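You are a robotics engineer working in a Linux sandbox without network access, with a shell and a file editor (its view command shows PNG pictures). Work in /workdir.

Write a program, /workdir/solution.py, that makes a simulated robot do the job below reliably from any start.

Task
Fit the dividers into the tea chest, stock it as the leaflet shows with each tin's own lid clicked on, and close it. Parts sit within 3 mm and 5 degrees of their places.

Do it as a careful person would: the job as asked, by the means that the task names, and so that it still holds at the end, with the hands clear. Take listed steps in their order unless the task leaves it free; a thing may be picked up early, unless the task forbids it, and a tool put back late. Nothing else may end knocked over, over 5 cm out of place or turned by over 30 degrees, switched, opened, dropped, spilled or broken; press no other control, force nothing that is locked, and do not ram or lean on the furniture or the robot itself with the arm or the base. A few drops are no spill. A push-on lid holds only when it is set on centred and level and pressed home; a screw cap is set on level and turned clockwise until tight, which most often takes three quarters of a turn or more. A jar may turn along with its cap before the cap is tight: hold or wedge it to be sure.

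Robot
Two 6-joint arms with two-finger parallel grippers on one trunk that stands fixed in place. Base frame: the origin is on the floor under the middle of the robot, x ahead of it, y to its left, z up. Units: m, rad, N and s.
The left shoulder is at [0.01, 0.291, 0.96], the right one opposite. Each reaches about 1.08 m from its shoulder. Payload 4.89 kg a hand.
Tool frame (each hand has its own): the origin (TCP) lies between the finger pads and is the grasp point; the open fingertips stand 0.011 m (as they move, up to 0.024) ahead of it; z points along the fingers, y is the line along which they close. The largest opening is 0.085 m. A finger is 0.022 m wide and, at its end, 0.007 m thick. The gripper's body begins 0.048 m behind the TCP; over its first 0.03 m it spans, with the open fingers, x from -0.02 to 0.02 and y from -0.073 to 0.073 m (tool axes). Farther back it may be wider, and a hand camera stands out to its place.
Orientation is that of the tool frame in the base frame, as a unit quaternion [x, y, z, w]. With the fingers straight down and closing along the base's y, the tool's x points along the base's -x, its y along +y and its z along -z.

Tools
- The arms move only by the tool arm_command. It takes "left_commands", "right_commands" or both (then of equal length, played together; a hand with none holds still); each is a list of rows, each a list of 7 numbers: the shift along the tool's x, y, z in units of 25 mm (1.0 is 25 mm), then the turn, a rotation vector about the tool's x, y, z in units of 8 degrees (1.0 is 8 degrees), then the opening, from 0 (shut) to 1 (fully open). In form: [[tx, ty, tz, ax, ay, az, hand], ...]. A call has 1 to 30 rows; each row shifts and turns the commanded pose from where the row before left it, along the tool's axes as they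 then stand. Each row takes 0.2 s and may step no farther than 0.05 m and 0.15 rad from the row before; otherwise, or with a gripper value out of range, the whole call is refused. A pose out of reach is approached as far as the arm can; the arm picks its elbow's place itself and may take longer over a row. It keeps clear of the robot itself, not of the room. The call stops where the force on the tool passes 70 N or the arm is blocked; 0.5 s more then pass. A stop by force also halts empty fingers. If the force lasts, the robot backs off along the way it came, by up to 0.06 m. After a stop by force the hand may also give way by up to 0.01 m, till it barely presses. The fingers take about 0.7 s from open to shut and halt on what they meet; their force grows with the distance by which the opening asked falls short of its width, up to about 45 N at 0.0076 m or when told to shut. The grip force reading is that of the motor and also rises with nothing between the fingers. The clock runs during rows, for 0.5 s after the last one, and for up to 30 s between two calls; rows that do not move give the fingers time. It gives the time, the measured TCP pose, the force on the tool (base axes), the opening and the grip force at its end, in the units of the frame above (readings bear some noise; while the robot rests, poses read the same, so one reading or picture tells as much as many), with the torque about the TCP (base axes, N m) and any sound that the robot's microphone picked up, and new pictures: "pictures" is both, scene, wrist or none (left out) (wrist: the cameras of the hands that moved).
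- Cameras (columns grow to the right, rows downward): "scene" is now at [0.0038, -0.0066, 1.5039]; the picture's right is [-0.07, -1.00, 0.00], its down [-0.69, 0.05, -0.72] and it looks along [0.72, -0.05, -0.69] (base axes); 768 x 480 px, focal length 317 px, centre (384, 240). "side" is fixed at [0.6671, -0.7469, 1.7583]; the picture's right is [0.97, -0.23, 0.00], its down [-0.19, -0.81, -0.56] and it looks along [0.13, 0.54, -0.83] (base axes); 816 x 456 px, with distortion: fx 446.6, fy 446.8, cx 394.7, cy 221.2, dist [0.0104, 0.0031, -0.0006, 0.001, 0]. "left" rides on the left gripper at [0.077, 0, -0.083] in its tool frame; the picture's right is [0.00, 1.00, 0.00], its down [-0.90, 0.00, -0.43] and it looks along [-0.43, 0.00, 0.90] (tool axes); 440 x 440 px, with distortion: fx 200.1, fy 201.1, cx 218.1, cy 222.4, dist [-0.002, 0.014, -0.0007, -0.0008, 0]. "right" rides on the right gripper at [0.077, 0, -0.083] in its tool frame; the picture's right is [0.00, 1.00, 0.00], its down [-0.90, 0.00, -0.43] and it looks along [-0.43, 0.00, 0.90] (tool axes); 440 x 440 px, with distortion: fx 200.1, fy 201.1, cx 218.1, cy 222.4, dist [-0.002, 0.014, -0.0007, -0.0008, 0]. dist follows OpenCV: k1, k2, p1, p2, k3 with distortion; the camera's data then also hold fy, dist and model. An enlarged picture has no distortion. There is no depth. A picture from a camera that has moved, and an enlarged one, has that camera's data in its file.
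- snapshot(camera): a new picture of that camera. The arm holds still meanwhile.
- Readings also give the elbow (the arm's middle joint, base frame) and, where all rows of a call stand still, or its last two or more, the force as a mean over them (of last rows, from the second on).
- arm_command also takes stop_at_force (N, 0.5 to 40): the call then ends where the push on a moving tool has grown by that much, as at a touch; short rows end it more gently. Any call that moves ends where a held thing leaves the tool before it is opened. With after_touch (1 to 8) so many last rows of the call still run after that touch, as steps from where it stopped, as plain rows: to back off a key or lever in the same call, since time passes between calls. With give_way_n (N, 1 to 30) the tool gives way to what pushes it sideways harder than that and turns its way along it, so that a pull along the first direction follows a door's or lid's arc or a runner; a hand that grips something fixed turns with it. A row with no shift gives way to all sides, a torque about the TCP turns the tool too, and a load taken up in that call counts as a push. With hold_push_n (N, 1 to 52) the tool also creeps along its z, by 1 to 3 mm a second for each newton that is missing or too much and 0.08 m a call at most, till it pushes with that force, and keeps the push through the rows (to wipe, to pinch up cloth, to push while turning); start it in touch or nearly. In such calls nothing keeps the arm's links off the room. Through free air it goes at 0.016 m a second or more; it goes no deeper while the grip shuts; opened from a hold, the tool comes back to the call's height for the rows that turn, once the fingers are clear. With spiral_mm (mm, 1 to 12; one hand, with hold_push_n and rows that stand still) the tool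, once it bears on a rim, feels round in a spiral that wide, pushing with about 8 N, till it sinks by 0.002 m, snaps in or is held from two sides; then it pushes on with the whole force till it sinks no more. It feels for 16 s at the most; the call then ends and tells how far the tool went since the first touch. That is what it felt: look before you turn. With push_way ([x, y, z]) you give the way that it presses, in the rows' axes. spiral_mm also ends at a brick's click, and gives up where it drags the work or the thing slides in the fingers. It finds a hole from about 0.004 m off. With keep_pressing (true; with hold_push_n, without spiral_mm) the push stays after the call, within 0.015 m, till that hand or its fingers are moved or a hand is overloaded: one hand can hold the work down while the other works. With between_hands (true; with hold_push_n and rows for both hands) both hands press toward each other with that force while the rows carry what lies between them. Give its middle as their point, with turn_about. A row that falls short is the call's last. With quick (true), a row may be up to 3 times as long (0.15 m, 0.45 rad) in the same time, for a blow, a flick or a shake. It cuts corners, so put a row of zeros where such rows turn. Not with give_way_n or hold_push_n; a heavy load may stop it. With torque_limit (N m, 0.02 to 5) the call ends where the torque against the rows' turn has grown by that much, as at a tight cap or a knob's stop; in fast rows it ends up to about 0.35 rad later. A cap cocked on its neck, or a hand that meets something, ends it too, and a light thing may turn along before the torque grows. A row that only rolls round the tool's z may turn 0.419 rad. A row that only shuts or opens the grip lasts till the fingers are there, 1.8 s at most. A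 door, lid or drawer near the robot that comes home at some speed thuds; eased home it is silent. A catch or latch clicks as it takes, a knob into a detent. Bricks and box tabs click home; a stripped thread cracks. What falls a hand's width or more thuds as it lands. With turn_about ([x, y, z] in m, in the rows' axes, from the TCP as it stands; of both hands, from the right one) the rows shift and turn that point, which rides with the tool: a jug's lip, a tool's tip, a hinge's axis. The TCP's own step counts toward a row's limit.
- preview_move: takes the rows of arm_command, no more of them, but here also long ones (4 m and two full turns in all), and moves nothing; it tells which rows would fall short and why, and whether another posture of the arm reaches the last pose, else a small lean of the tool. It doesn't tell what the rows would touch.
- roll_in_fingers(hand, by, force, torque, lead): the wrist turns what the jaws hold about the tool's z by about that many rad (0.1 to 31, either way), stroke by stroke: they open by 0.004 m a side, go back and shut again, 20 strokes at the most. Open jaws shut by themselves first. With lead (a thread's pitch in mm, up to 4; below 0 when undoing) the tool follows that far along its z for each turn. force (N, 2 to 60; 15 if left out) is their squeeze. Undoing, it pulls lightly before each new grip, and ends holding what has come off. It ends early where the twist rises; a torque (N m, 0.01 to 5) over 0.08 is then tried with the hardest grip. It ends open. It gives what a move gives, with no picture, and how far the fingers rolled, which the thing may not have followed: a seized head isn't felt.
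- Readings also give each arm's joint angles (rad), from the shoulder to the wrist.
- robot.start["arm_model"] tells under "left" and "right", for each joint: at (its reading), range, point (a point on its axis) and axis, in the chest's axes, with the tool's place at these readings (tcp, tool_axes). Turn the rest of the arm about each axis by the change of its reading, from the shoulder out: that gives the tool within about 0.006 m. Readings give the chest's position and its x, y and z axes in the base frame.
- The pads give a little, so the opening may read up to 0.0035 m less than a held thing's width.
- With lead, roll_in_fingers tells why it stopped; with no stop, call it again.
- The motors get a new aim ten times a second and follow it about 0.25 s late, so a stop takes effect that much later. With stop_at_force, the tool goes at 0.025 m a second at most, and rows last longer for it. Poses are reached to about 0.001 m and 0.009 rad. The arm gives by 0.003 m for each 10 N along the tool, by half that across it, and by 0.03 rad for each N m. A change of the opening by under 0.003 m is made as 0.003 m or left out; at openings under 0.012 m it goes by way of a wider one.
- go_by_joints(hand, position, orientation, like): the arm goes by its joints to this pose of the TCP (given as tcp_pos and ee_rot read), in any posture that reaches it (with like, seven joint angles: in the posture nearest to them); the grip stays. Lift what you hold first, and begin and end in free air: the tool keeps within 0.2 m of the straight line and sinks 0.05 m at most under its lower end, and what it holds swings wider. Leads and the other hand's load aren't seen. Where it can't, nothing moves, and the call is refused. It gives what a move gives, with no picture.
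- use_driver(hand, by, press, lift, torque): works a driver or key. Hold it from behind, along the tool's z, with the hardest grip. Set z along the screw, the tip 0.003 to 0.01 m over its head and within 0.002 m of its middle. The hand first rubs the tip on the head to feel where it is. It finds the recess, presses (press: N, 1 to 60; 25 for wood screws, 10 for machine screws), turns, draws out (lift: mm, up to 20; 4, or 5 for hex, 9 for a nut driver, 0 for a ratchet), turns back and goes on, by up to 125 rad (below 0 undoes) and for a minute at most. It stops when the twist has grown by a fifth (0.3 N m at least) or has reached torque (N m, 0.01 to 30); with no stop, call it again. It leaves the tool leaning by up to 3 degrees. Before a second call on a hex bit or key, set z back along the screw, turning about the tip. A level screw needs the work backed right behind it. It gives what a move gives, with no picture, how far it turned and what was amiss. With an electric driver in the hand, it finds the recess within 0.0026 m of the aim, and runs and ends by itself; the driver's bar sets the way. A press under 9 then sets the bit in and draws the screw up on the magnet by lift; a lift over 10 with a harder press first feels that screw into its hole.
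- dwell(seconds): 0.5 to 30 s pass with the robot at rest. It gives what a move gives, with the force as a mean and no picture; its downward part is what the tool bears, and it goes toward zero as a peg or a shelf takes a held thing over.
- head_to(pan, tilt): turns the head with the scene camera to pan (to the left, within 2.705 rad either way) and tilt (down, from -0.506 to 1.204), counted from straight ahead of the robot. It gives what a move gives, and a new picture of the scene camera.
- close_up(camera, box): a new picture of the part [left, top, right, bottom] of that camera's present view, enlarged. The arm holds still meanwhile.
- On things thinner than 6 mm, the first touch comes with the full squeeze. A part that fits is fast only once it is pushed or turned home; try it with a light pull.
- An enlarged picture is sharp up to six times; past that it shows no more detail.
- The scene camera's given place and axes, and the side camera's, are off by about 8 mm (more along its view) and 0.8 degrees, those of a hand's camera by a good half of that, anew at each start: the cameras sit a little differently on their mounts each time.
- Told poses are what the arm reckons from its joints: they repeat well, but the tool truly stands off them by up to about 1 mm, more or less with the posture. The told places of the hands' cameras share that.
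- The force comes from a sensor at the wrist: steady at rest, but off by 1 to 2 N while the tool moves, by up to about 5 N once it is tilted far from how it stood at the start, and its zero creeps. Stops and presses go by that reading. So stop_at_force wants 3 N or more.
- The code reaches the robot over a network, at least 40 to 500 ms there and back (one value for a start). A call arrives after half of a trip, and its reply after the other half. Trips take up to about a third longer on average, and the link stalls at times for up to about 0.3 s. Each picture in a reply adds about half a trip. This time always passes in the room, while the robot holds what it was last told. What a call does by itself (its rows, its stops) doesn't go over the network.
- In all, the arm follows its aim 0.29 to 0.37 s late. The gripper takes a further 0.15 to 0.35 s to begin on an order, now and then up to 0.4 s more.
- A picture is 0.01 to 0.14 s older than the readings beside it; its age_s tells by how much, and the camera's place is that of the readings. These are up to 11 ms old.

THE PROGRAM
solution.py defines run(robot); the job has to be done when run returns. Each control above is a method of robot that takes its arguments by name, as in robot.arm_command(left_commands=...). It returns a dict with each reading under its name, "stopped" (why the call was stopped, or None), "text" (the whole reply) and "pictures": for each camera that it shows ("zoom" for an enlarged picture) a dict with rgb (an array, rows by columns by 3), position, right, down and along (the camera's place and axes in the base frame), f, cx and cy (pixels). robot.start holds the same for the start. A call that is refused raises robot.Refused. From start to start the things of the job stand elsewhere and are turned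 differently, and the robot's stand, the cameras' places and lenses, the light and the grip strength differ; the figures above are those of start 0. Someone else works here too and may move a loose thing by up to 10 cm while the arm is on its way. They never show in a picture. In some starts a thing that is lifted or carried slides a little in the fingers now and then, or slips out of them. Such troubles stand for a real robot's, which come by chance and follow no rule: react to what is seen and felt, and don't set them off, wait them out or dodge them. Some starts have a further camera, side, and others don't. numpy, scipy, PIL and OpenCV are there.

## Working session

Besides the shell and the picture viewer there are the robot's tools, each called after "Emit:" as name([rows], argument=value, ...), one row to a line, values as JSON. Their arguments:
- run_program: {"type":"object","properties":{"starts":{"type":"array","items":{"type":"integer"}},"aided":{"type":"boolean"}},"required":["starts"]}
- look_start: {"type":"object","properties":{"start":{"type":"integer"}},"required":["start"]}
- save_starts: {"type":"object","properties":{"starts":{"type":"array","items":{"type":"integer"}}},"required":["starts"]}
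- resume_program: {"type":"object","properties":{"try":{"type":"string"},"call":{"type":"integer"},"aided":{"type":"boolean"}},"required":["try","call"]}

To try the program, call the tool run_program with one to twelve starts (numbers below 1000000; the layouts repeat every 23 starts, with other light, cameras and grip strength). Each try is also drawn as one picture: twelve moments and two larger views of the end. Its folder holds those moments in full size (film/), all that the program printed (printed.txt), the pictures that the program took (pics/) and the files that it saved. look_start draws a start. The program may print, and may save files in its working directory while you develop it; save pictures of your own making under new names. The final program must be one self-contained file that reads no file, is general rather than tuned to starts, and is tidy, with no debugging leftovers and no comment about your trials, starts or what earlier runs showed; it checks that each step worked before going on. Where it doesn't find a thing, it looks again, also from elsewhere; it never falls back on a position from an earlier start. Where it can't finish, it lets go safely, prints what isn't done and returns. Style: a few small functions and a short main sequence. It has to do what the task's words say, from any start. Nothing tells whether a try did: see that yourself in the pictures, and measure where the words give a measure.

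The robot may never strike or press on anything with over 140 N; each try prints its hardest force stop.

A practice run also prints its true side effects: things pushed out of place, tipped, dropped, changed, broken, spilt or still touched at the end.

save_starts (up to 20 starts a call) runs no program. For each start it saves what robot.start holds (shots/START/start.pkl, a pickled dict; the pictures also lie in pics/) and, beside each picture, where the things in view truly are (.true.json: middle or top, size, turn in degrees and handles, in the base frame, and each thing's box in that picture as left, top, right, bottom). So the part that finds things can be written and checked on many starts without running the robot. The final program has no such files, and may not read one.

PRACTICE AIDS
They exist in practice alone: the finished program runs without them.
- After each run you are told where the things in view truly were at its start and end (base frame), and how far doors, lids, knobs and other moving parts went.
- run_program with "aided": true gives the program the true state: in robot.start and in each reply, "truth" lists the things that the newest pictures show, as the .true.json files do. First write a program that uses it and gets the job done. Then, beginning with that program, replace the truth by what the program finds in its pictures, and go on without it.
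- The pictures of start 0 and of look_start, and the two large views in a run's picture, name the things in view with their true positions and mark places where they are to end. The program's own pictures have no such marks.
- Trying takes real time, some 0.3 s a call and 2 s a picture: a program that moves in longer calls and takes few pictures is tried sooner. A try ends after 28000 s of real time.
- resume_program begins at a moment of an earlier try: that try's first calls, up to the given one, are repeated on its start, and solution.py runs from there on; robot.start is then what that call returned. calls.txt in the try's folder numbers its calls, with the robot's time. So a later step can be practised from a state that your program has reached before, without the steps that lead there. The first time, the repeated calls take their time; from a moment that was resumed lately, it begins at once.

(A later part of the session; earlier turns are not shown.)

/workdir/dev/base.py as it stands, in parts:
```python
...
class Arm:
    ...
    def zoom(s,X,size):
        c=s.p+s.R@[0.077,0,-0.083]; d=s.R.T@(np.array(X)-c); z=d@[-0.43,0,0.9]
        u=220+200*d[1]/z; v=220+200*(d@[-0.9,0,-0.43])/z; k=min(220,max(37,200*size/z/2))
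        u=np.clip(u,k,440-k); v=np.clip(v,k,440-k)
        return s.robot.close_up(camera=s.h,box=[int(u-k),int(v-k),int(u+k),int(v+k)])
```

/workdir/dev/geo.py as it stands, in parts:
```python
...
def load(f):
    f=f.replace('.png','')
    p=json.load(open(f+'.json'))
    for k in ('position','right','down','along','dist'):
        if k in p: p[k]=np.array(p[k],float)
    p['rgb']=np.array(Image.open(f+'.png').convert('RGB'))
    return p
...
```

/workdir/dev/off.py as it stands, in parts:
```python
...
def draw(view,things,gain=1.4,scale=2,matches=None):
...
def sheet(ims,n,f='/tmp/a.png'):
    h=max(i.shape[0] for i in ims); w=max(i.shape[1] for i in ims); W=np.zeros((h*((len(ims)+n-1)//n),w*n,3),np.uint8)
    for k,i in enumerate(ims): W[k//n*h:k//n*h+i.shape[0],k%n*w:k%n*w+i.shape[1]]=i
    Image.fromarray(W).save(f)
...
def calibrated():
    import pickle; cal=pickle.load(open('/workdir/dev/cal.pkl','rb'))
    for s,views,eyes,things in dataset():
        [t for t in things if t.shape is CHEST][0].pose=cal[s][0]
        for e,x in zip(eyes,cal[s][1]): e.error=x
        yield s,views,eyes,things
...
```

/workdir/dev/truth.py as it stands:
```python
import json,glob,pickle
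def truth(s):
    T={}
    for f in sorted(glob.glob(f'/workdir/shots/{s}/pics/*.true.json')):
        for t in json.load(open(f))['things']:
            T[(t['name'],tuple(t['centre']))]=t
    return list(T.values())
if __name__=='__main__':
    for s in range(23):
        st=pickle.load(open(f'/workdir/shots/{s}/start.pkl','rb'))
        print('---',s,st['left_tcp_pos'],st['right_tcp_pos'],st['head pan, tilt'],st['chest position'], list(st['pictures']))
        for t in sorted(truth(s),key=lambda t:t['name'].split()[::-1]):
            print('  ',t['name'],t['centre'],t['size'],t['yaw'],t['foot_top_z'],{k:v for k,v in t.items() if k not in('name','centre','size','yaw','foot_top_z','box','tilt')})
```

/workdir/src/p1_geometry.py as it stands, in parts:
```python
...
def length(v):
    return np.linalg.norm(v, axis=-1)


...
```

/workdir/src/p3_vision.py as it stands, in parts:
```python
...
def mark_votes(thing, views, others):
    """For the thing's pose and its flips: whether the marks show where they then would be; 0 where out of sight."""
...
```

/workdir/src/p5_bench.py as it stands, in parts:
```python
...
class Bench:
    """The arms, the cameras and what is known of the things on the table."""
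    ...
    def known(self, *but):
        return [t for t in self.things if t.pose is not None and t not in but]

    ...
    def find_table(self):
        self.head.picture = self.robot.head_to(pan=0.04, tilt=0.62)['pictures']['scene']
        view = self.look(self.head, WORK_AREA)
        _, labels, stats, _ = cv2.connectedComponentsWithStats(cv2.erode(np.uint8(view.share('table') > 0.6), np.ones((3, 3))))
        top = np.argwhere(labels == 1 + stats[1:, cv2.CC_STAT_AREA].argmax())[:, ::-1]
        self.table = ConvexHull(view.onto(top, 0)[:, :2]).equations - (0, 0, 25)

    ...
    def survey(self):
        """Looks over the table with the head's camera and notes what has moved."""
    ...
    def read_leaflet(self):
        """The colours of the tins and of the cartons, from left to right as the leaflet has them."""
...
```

```bash
cd /workdir; cat dev/off.py dev/t_survey.py dev/gather.py; ls runs; ls runs/013_start29 runs/013_start29/pics | head -50
```

```text
import sys,glob,json,time; sys.path.insert(0,'/workdir/dev')
from geo import load
from truth import truth
from PIL import Image
exec(''.join(open(f'/workdir/src/{n}.py').read() for n in('p1_geometry','p2_things','p3_vision','p4_arm','p5_bench')))
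np.set_printoptions(precision=2,suppress=True,linewidth=170)
class FakeEye:
    def __init__(s,trust=1): s.error=np.eye(4); s.table=None; s.trust=trust
def draw(view,things,gain=1.4,scale=2,matches=None):
    im=cv2.resize(np.clip(view.rgb*gain,0,255).astype(np.uint8),None,fx=scale,fy=scale,interpolation=cv2.INTER_CUBIC)
    for t in things:
        if t.pose is None: continue
        eye=(inv(t.pose)@view.pose)[:3,3]
        for p in t.shape.outline:
            pts=p.contours(eye)[0]; pts=pts[~np.any([q.hides(eye,pts,-.3) for q in t.shape.parts],0)]
            for u,v in (view.project(carried(t.pose,pts))+.5)*scale:
                if 0<=u<im.shape[1]-1 and 0<=v<im.shape[0]-1: im[int(v):int(v)+1+(scale>1),int(u):int(u)+1+(scale>1)]=(0,255,255) if t.colour not in('teal','white') else (255,0,255)
    return im
def sheet(ims,n,f='/tmp/a.png'):
    h=max(i.shape[0] for i in ims); w=max(i.shape[1] for i in ims); W=np.zeros((h*((len(ims)+n-1)//n),w*n,3),np.uint8)
    for k,i in enumerate(ims): W[k//n*h:k//n*h+i.shape[0],k%n*w:k%n*w+i.shape[1]]=i
    Image.fromarray(W).save(f)
def true_things(s):
    out=[]
    for t in truth(s%23):
        n=t['name']; c=n.split()[0]
        sh,col=(COVER,'wood') if n=='tea chest lid' else (CHEST,'wood') if n=='tea chest' else (LONG,'tan') if c=='long' else (SHORT,'tan') if c=='short' else (LID,c) if 'lid' in n else (TIN,c) if 'tin' in n else (CARTON,c)
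        T=pose(1000*np.array(t['centre'])-TABLE_TOP)@spin(Z,t['yaw'])
        if sh is LID: T[2,3]=5.5
        out.append(Thing(n,sh,col,T))
    return out
def dataset():
    for d in sorted(glob.glob('/workdir/runs/01[23]_*')):
        s=int(d.split('start')[1]); fs=sorted(glob.glob(d+'/pics/*zoom.png')); eyes=[FakeEye() for i in range(3)]
        views=[View(load(f),eyes[0 if i<5 else 1 if i<9 else 2]) for i,f in enumerate(fs)]
        things=true_things(s); g=grid(np.arange(650,1000,8),np.arange(-400,500,8),[0.])
        for e in eyes:
            px=[]
            for v in views:
                if v.eye is e:
                    uv=v.project(g); ok=v.inside(uv)&~v.hidden(g,things,12); px.append(pick(v.rgb,uv[ok]))
            e.table=np.median(np.concatenate(px),0)
        yield s,views,eyes,things
def calibrated():
    import pickle; cal=pickle.load(open('/workdir/dev/cal.pkl','rb'))
    for s,views,eyes,things in dataset():
        [t for t in things if t.shape is CHEST][0].pose=cal[s][0]
        for e,x in zip(eyes,cal[s][1]): e.error=x
        yield s,views,eyes,things
def feats(sh):
    r,g,b=np.moveaxis(np.log(sh+0.1),-1,0); return np.stack([r-g,b-g,(r+g+b)/3-0.1],-1)
from PIL import ImageDraw
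def rectv(v,T,xr,yr,res,step=10,gain=1.6):
    xs=np.arange(*xr,res); ys=np.arange(yr[1],yr[0],-res); g=grid(ys,xs,[0.])[:,[1,0,2]]
    im=Image.fromarray(np.clip(gain*pick(v.rgb,v.project(carried(T,g))),0,255).astype(np.uint8).reshape(len(ys),len(xs),3)); d=ImageDraw.Draw(im)
    for x in np.arange(np.ceil(xr[0]/step)*step,xr[1],step):
        u=(x-xr[0])/res; d.line([u,0,u,8],fill='cyan'); d.text((u+1,8),'%g'%x,fill='cyan')
        for y in np.arange(np.ceil(yr[0]/step)*step,yr[1],step): d.point((u,(yr[1]-y)/res),fill='cyan')
    for y in np.arange(np.ceil(yr[0]/step)*step,yr[1],step):
        w=(yr[1]-y)/res; d.line([0,w,8,w],fill='cyan'); d.text((9,w-4),'%g'%y,fill='cyan')
    return np.array(im)
exec(open('/workdir/dev/off.py').read())
import pickle
class R: pass
ims=[]
for s,views,eyes,truths in calibrated():
    r=R(); r.start=pickle.load(open('/workdir/shots/0/start.pkl','rb')); r.head_to=lambda **k:{'pictures':{'scene':None}}
    b=Bench(r); b.park=lambda:0; b.look=lambda e,p:views[0]; t0=time.time()
    b.find_table(); b.survey(); out=[]
    for t in b.things:
        tr=[length(x.at-t.at) for x in truths if t.name.startswith(x.name) and t.pose is not None and x.shape is t.shape]
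        if t.pose is None: out.append(t.name+' NONE')
        elif tr and min(tr)>4: out.append('%s %.0f'%(t.name,min(tr)))
    b.look=lambda e,p:views[3]
    try: rows=b.read_leaflet()
    except Trouble as e: rows=e
    b.chest.pose=[x for x in truths if x.shape is CHEST][0].pose
    print(s,'%.0fs'%(time.time()-t0),out,mark_votes(b.chest,views[4:],b.known(b.chest)),b.leaflet.at,*[''.join(c[0] for c in x) for x in rows])
    if s in(28,30,46): ims.append(draw(views[0],b.things,scale=2)[100:700,100:1400])
sheet(ims[:3],1)
def camera_pose(picture):
    T = pose(1000 * np.asarray(picture['position']) - TABLE_TOP)
    T[:3, :3] = Rotation.from_matrix(np.array([picture[k] for k in ('right', 'down', 'along')]).T).as_matrix()
    return T
class Eye:
    def __init__(self, robot, name, arm=None):
        self.robot,self.name,self.arm=robot,name,arm
        self.p=robot.start['pictures'][name]
        self.mount=inv(arm.pose)@camera_pose(self.p) if arm else None
    def look(self,points):
        C=self.arm.pose@self.mount if self.arm else camera_pose(self.p)
        q=carried(inv(C),points); uv=q[:,:2]/np.maximum(q[:,2:],10)*self.p['f']+(self.p['cx'],self.p['cy'])
        size=np.array(self.p['rgb'].shape[1::-1]); lo,hi=np.clip(uv.min(0),0,size),np.clip(uv.max(0),0,size)
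        k=np.clip(((hi-lo)/size).max(),1/6,1); c=np.clip((lo+hi)/2,k*size/2,size-k*size/2)
        return self.robot.close_up(camera=self.name,box=[int(round(v)) for v in (*(c-k*size/2),*(c+k*size/2))])
class O: pass
def block(at,half,yaw=0):
    t=O(); t.pose=pose(at)@spin(Z,yaw); t.shape=O(); p=O(); p.corners=grid(*[(-h,h) for h in half]); t.shape.parts=[p]; return t
def run(robot):
    arms=[Arm(robot,s) for s in('left','right')]; head=Eye(robot,'scene')
    things=[block((850,0,40),(300,700,40)),block((1180,100,120),(100,400,120))]
    for a in arms: a.travel(a.home,things)
    r=robot.head_to(pan=0.04,tilt=0.62); head.p=r['pictures']['scene']
    r=head.look(grid((580,1150),(-620,720),(0,80)))
    head.look(grid((580,1150),(-620,50),(0,80)))
    head.look(grid((580,1150),(50,720),(0,80)))
    head.look(grid((1100,1200),(-150,480),(0,260)))
    c=[t for t in r['truth'] if t['name']=='tea chest'][0]
    at=1000*np.array(c['centre'])-TABLE_TOP
    box=carried(pose(at)@spin(Z,c['yaw']),grid((-140,140),(-82,82),(-37,37)))
    head.look(box)
    for a in arms:
        for want in (-2.2,-0.7,0.7,2.2):
            T=a.viewpoint(at,270,Ground(things,12),lambda T:4*abs(a.posture(T)[1]-want))
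            st=a.travel(T,things)
            e=inv(T)@a.pose
            if st: print(a.side,want,st,e[:3,3].round(1))
            a.eye.look(box)
        a.travel(a.home,things)

003_start0
004_start1
004_start2
004_start23
004_start3
005_start2
006_start7
007_start7
008_start10
008_start11
008_start12
008_start13
008_start14
008_start7
008_start8
008_start9
009_start10
010_start10
011_start10
012_start24
013_start25
013_start26
013_start27
013_start28
013_start29
013_start30
013_start31
013_start32
013_start33
013_start34
013_start46
runs/013_start29:
calls.txt
film
film.png
pics
printed.txt
solution.py

runs/013_start29/pics:
000_left.json
000_left.png
000_right.json
000_right.png
000_scene.json
000_scene.png
000_side.json
000_side.png
004_scene.json
004_scene.png
005_zoom.json
005_zoom.png
006_zoom.json
006_zoom.png
007_zoom.json
007_zoom.png
008_zoom.json
008_zoom.png
009_zoom.json
009_zoom.png
012_zoom.json
012_zoom.png
014_zoom.json
014_zoom.png
017_zoom.json
017_zoom.png
019_zoom.json
019_zoom.png
024_zoom.json
024_zoom.png
026_zoom.json
026_zoom.png
029_zoom.json
029_zoom.png
032_zoom.json
032_zoom.png
```

View /workdir/start0/pics/000_scene.png

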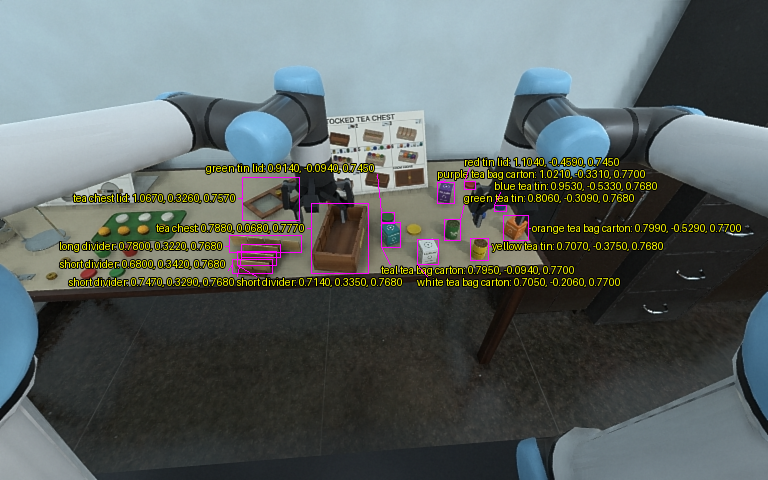

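```bash
cd /workdir; cat > dev/t_survey.py <<'E'
exec(open('/workdir/dev/off.py').read())
import pickle
class R: pass
ims=[]
want=[int(a) for a in sys.argv[1:]]
for s,views,eyes,truths in calibrated():
    if want and s not in want: continue
    r=R(); r.start=pickle.load(open('/workdir/shots/0/start.pkl','rb')); r.head_to=lambda **k:{'pictures':{'scene':None}}
    b=Bench(r); b.park=lambda:0; b.look=lambda e,p:views[0]; t0=time.time()
    b.find_table(); b.survey(); out=[]
    for t in b.things:
        tr=[length(x.at-t.at) for x in truths if t.name.startswith(x.name) and t.pose is not None and x.shape is t.shape]
        if t.pose is None: out.append(t.name+' NONE')
        elif tr and min(tr)>4: out.append('%s %.0f'%(t.name,min(tr)))
    b.look=lambda e,p:views[3]
    try: rows=[''.join(c[0] for c in x) for x in b.read_leaflet()]
    except Trouble as e: rows=[e]
    b.chest.pose=[x for x in truths if x.shape is CHEST][0].pose
    print(s,'%.0fs'%(time.time()-t0),out,mark_votes(b.chest,views[4:],b.known(b.chest)),b.leaflet.at,*rows)
    if want: ims.append(draw(views[0],b.things,scale=2)[100:700,100:1400])
if ims: sheet(ims[:3],1)
E
python3 dev/t_survey.py 29 30 31
```

```text
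29 5s ['orange tea bag carton 4', 'yellow tea tin 4', 'blue tea tin 5', 'red tin lid 5', 'green tin lid 5'] [ 0.   -0.22] [1124.11  170.44    0.  ] bryg wotp
30 5s ['tea chest 11', 'green tin lid NONE'] [0. 0.] [1106.38  175.39    0.  ] bryg wotp
31 5s [] [0.6 0. ] [1106.69  -43.76    0.  ] the leaflet cannot be read
```

View /tmp/a.png

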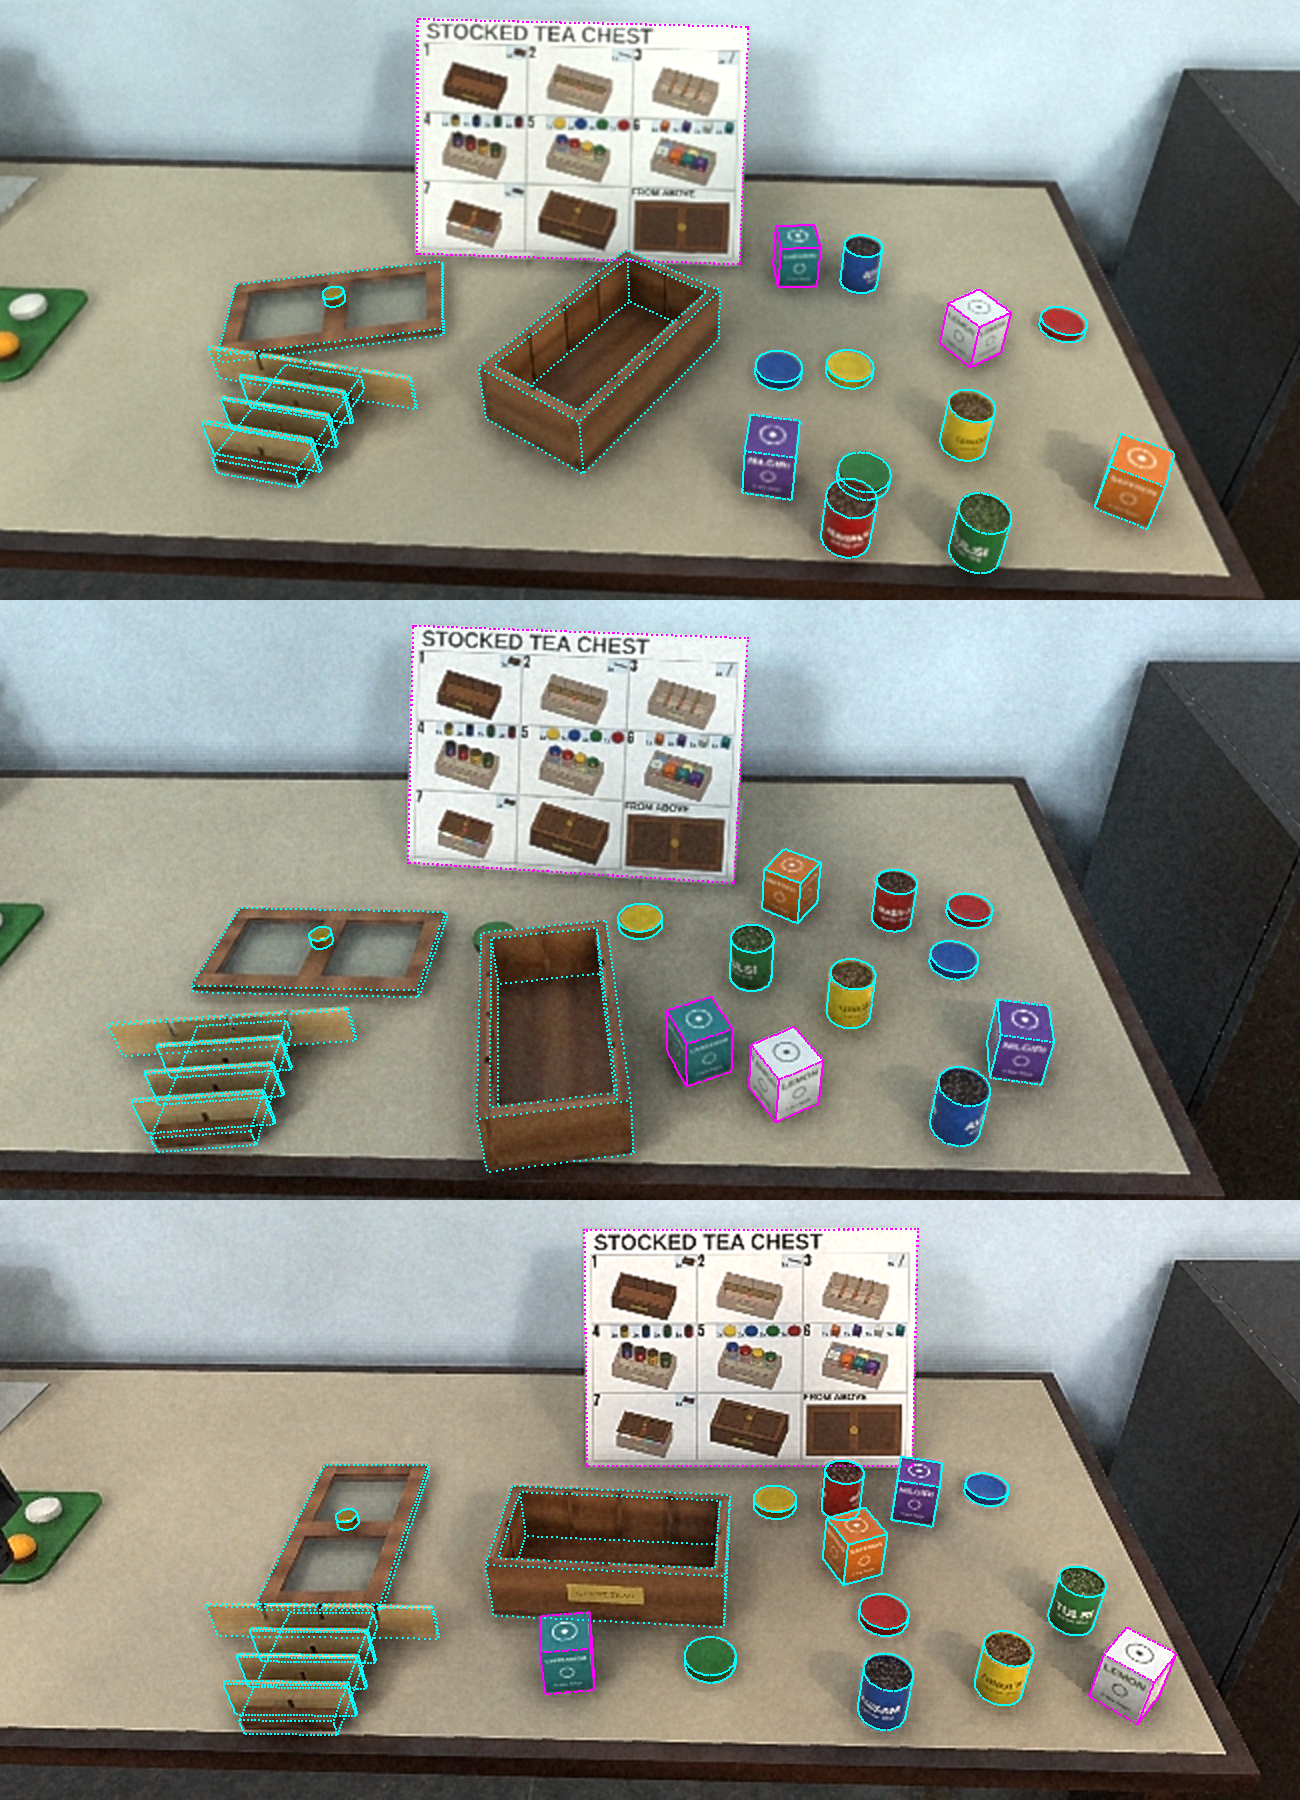

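```bash
cd /workdir; tail -45 runs/011_start10/solution.py; cut -c1-220 runs/011_start10/printed.txt | tail -30; echo; cut -c1-200 runs/008_start10/printed.txt | head -40; python3 -c "
from PIL import Image;import glob
for f in sorted(glob.glob('runs/013_start29/pics/*zoom.png'))[::3]: print(f,Image.open(f).size)"; head -5 runs/013_start29/calls.txt | cut -c1-200
```

```text
        rows+=[[0]*6+[s.open]]*hold
        for i in range(0,len(rows),30):
            s.r=s.robot.arm_command(**{s.h+'_commands':[[float(x) for x in r] for r in rows[i:i+30]]},**kw)
            if s.r['stopped']: break
        note(s)
        return s.r
    def grip(s,w,n=1):
        s.open=w/0.085
        s.r=s.robot.arm_command(**{s.h+'_commands':[[0]*6+[s.open]]*n})
        note(s)
    def snap(s): return s.robot.snapshot(camera=s.h)['pictures'][s.h]
    def zoom(s,X,size):
        c=s.p+s.R@[0.077,0,-0.083]; d=s.R.T@(np.array(X)-c); z=d@[-0.43,0,0.9]
        u=220+200*d[1]/z; v=220+200*(d@[-0.9,0,-0.43])/z; k=min(220,max(37,200*size/z/2))
        u=np.clip(u,k,440-k); v=np.clip(v,k,440-k)
        return s.robot.close_up(camera=s.h,box=[int(u-k),int(v-k),int(u+k),int(v+k)])
def note(s):
    x=[l[:150] for l in s.r["text"].split("\n") if not l.startswith(("left","right","chest","head","t:","stops so"))]
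    if x: print('   ',s.r['t'],s.p,s.r[s.h+'_wrist_force'],x)
def tip(w): return 0.011+np.sqrt(0.0575**2-(w/2-0.0056)**2)-0.044
def run(robot):
    A=Arm(robot,'right')
    def find(name):
        r=robot.snapshot(camera='right')
        t=next((t for t in r['truth'] if t['name']==name),None)
        return t and (t['centre'],t['tilt'])
    def go(p,R=None,**k):
        A.go(p,R,**k)
        if not k: A.go(p,R,hold=2)
    def centre(c,w,z):
        for yaw in (90,0):
            A.grip(w+0.012); go([*c,0.87],tool(yaw)); go([*c,z+tip(w)]); A.grip(0,2); A.grip(w+0.012); go([*c,0.87])
    tin=np.array([0.619,-0.29]); lid=np.array([0.709,-0.006])
    centre(tin,0.046,0.785)
    print('lid')
    centre(lid,0.052,0.743)
    go([*lid,0.745+tip(0.052)]); A.grip(0,2); go([*lid,0.87])
    go([*tin,0.87]); go([*tin,0.796+0.005+0.002+tip(0.052)]); A.grip(0.058,2); go([*tin,0.87]); print(find('green tin lid')); A.grip(0,2)
    go([*tin,0.803+0.0243])
    for f in (3,8,14,20,28,40):
        A.go(A.p,hold=12,hold_push_n=f)
        print(f,'tip',round(A.p[2]-0.0243,4),A.r['right_wrist_force'])
    go([*tin,0.803+0.0243]); A.go(A.p,hold=12,hold_push_n=3); print('tip',round(A.p[2]-0.0243,4),A.r['right_wrist_force'])
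    go([*tin,0.87]); A.grip(0.064); print(find('green tin lid'))
    go([*tin,0.7935+tip(0.052)]); A.grip(0,2); go([*tin,0.83]); print(find('green tin lid'),find('green tea tin'),A.r['right_wrist_force'])
lid
    38.9 [ 0.7097 -0.0066  0.7928] [-0.1, -0.1, -0.2] ['stopped in row 5 (right hand): the force on the tool passed its limit at 70 N (the readings are from after the stop); the commanded pose is now the me']
    41.5 [ 0.7083 -0.0052  0.7748] [-1.3, -0.5, 3.6] ['stopped in row 1 (right hand): the force on the tool passed its limit at 70 N (the readings are from after the stop); the commanded pose is now the me']
([0.625, -0.291, 0.798], 15)
3 tip 0.8062 [-0.6, -0.4, 3.1]
8 tip 0.8047 [-1.5, -0.6, 7.9]
    97.3 [ 0.619  -0.2899  0.8228] [-2.5, -0.5, 12.8] ['heard: snap']
14 tip 0.7985 [-2.5, -0.5, 12.8]
20 tip 0.7981 [-3.6, -0.7, 19.9]
28 tip 0.7981 [-3.8, -0.7, 29.0]
40 tip 0.7979 [-4.3, -0.7, 39.5]
tip 0.7987 [1.2, -0.6, 2.8]
([0.624, -0.289, 0.794], 0)
([0.624, -0.291, 0.809], 0) ([0.624, -0.291, 0.784], 0) [0.6, 0.2, -0.7]

purple tea bag carton open 0.0464 37.7 t 7.9
   t 9.8 inhand ([-1.0, -0.0, 27.0], 0, -69.0) 0.0464 
   t 13.2 inhand ([-0.0, -0.0, 27.0], 0, -69.0) 0.0464 
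   t 16.6 inhand ([-1.0, -0.0, 27.0], 0, -69.0) 0.0464 
yellow tea tin open 0.0456 39.7 t 30.4
   t 32.4 inhand ([0.0, 0.0, 24.0], 0, -95.0) 0.0456 
   t 35.7 inhand ([-0.0, 0.0, 24.0], 0, -95.0) 0.0456 
   t 38.9 inhand ([-0.0, 0.0, 25.0], 0, -95.0) 0.0456 
orange tea bag carton open 0.0417 36.2 t 52.8
   t 54.8 inhand ([0.0, 0.0, 28.0], 1, 16.0) 0.0417 
   t 58.1 inhand ([0.0, -0.0, 28.0], 1, 16.0) 0.0417 
   t 61.5 inhand ([-0.0, 0.0, 28.0], 1, 16.0) 0.0417 
green tea tin open 0.046 41.0 t 76.3
   t 78.3 inhand ([0.0, -1.0, 25.0], 0, -91.0) 0.046 
   t 81.4 inhand ([1.0, -0.0, 25.0], 0, -91.0) 0.046 
   t 84.6 inhand ([1.0, -0.0, 24.0], 0, -91.0) 0.046 
runs/013_start29/pics/005_zoom.png (768, 480)
runs/013_start29/pics/008_zoom.png (768, 480)
runs/013_start29/pics/014_zoom.png (440, 440)
runs/013_start29/pics/024_zoom.png (440, 440)
runs/013_start29/pics/032_zoom.png (440, 440)
1 2.8 s arm_command
2 5.9 s arm_command
3 7.2 s head_to
4 7.5 s close_up
5 7.9 s close_up
```

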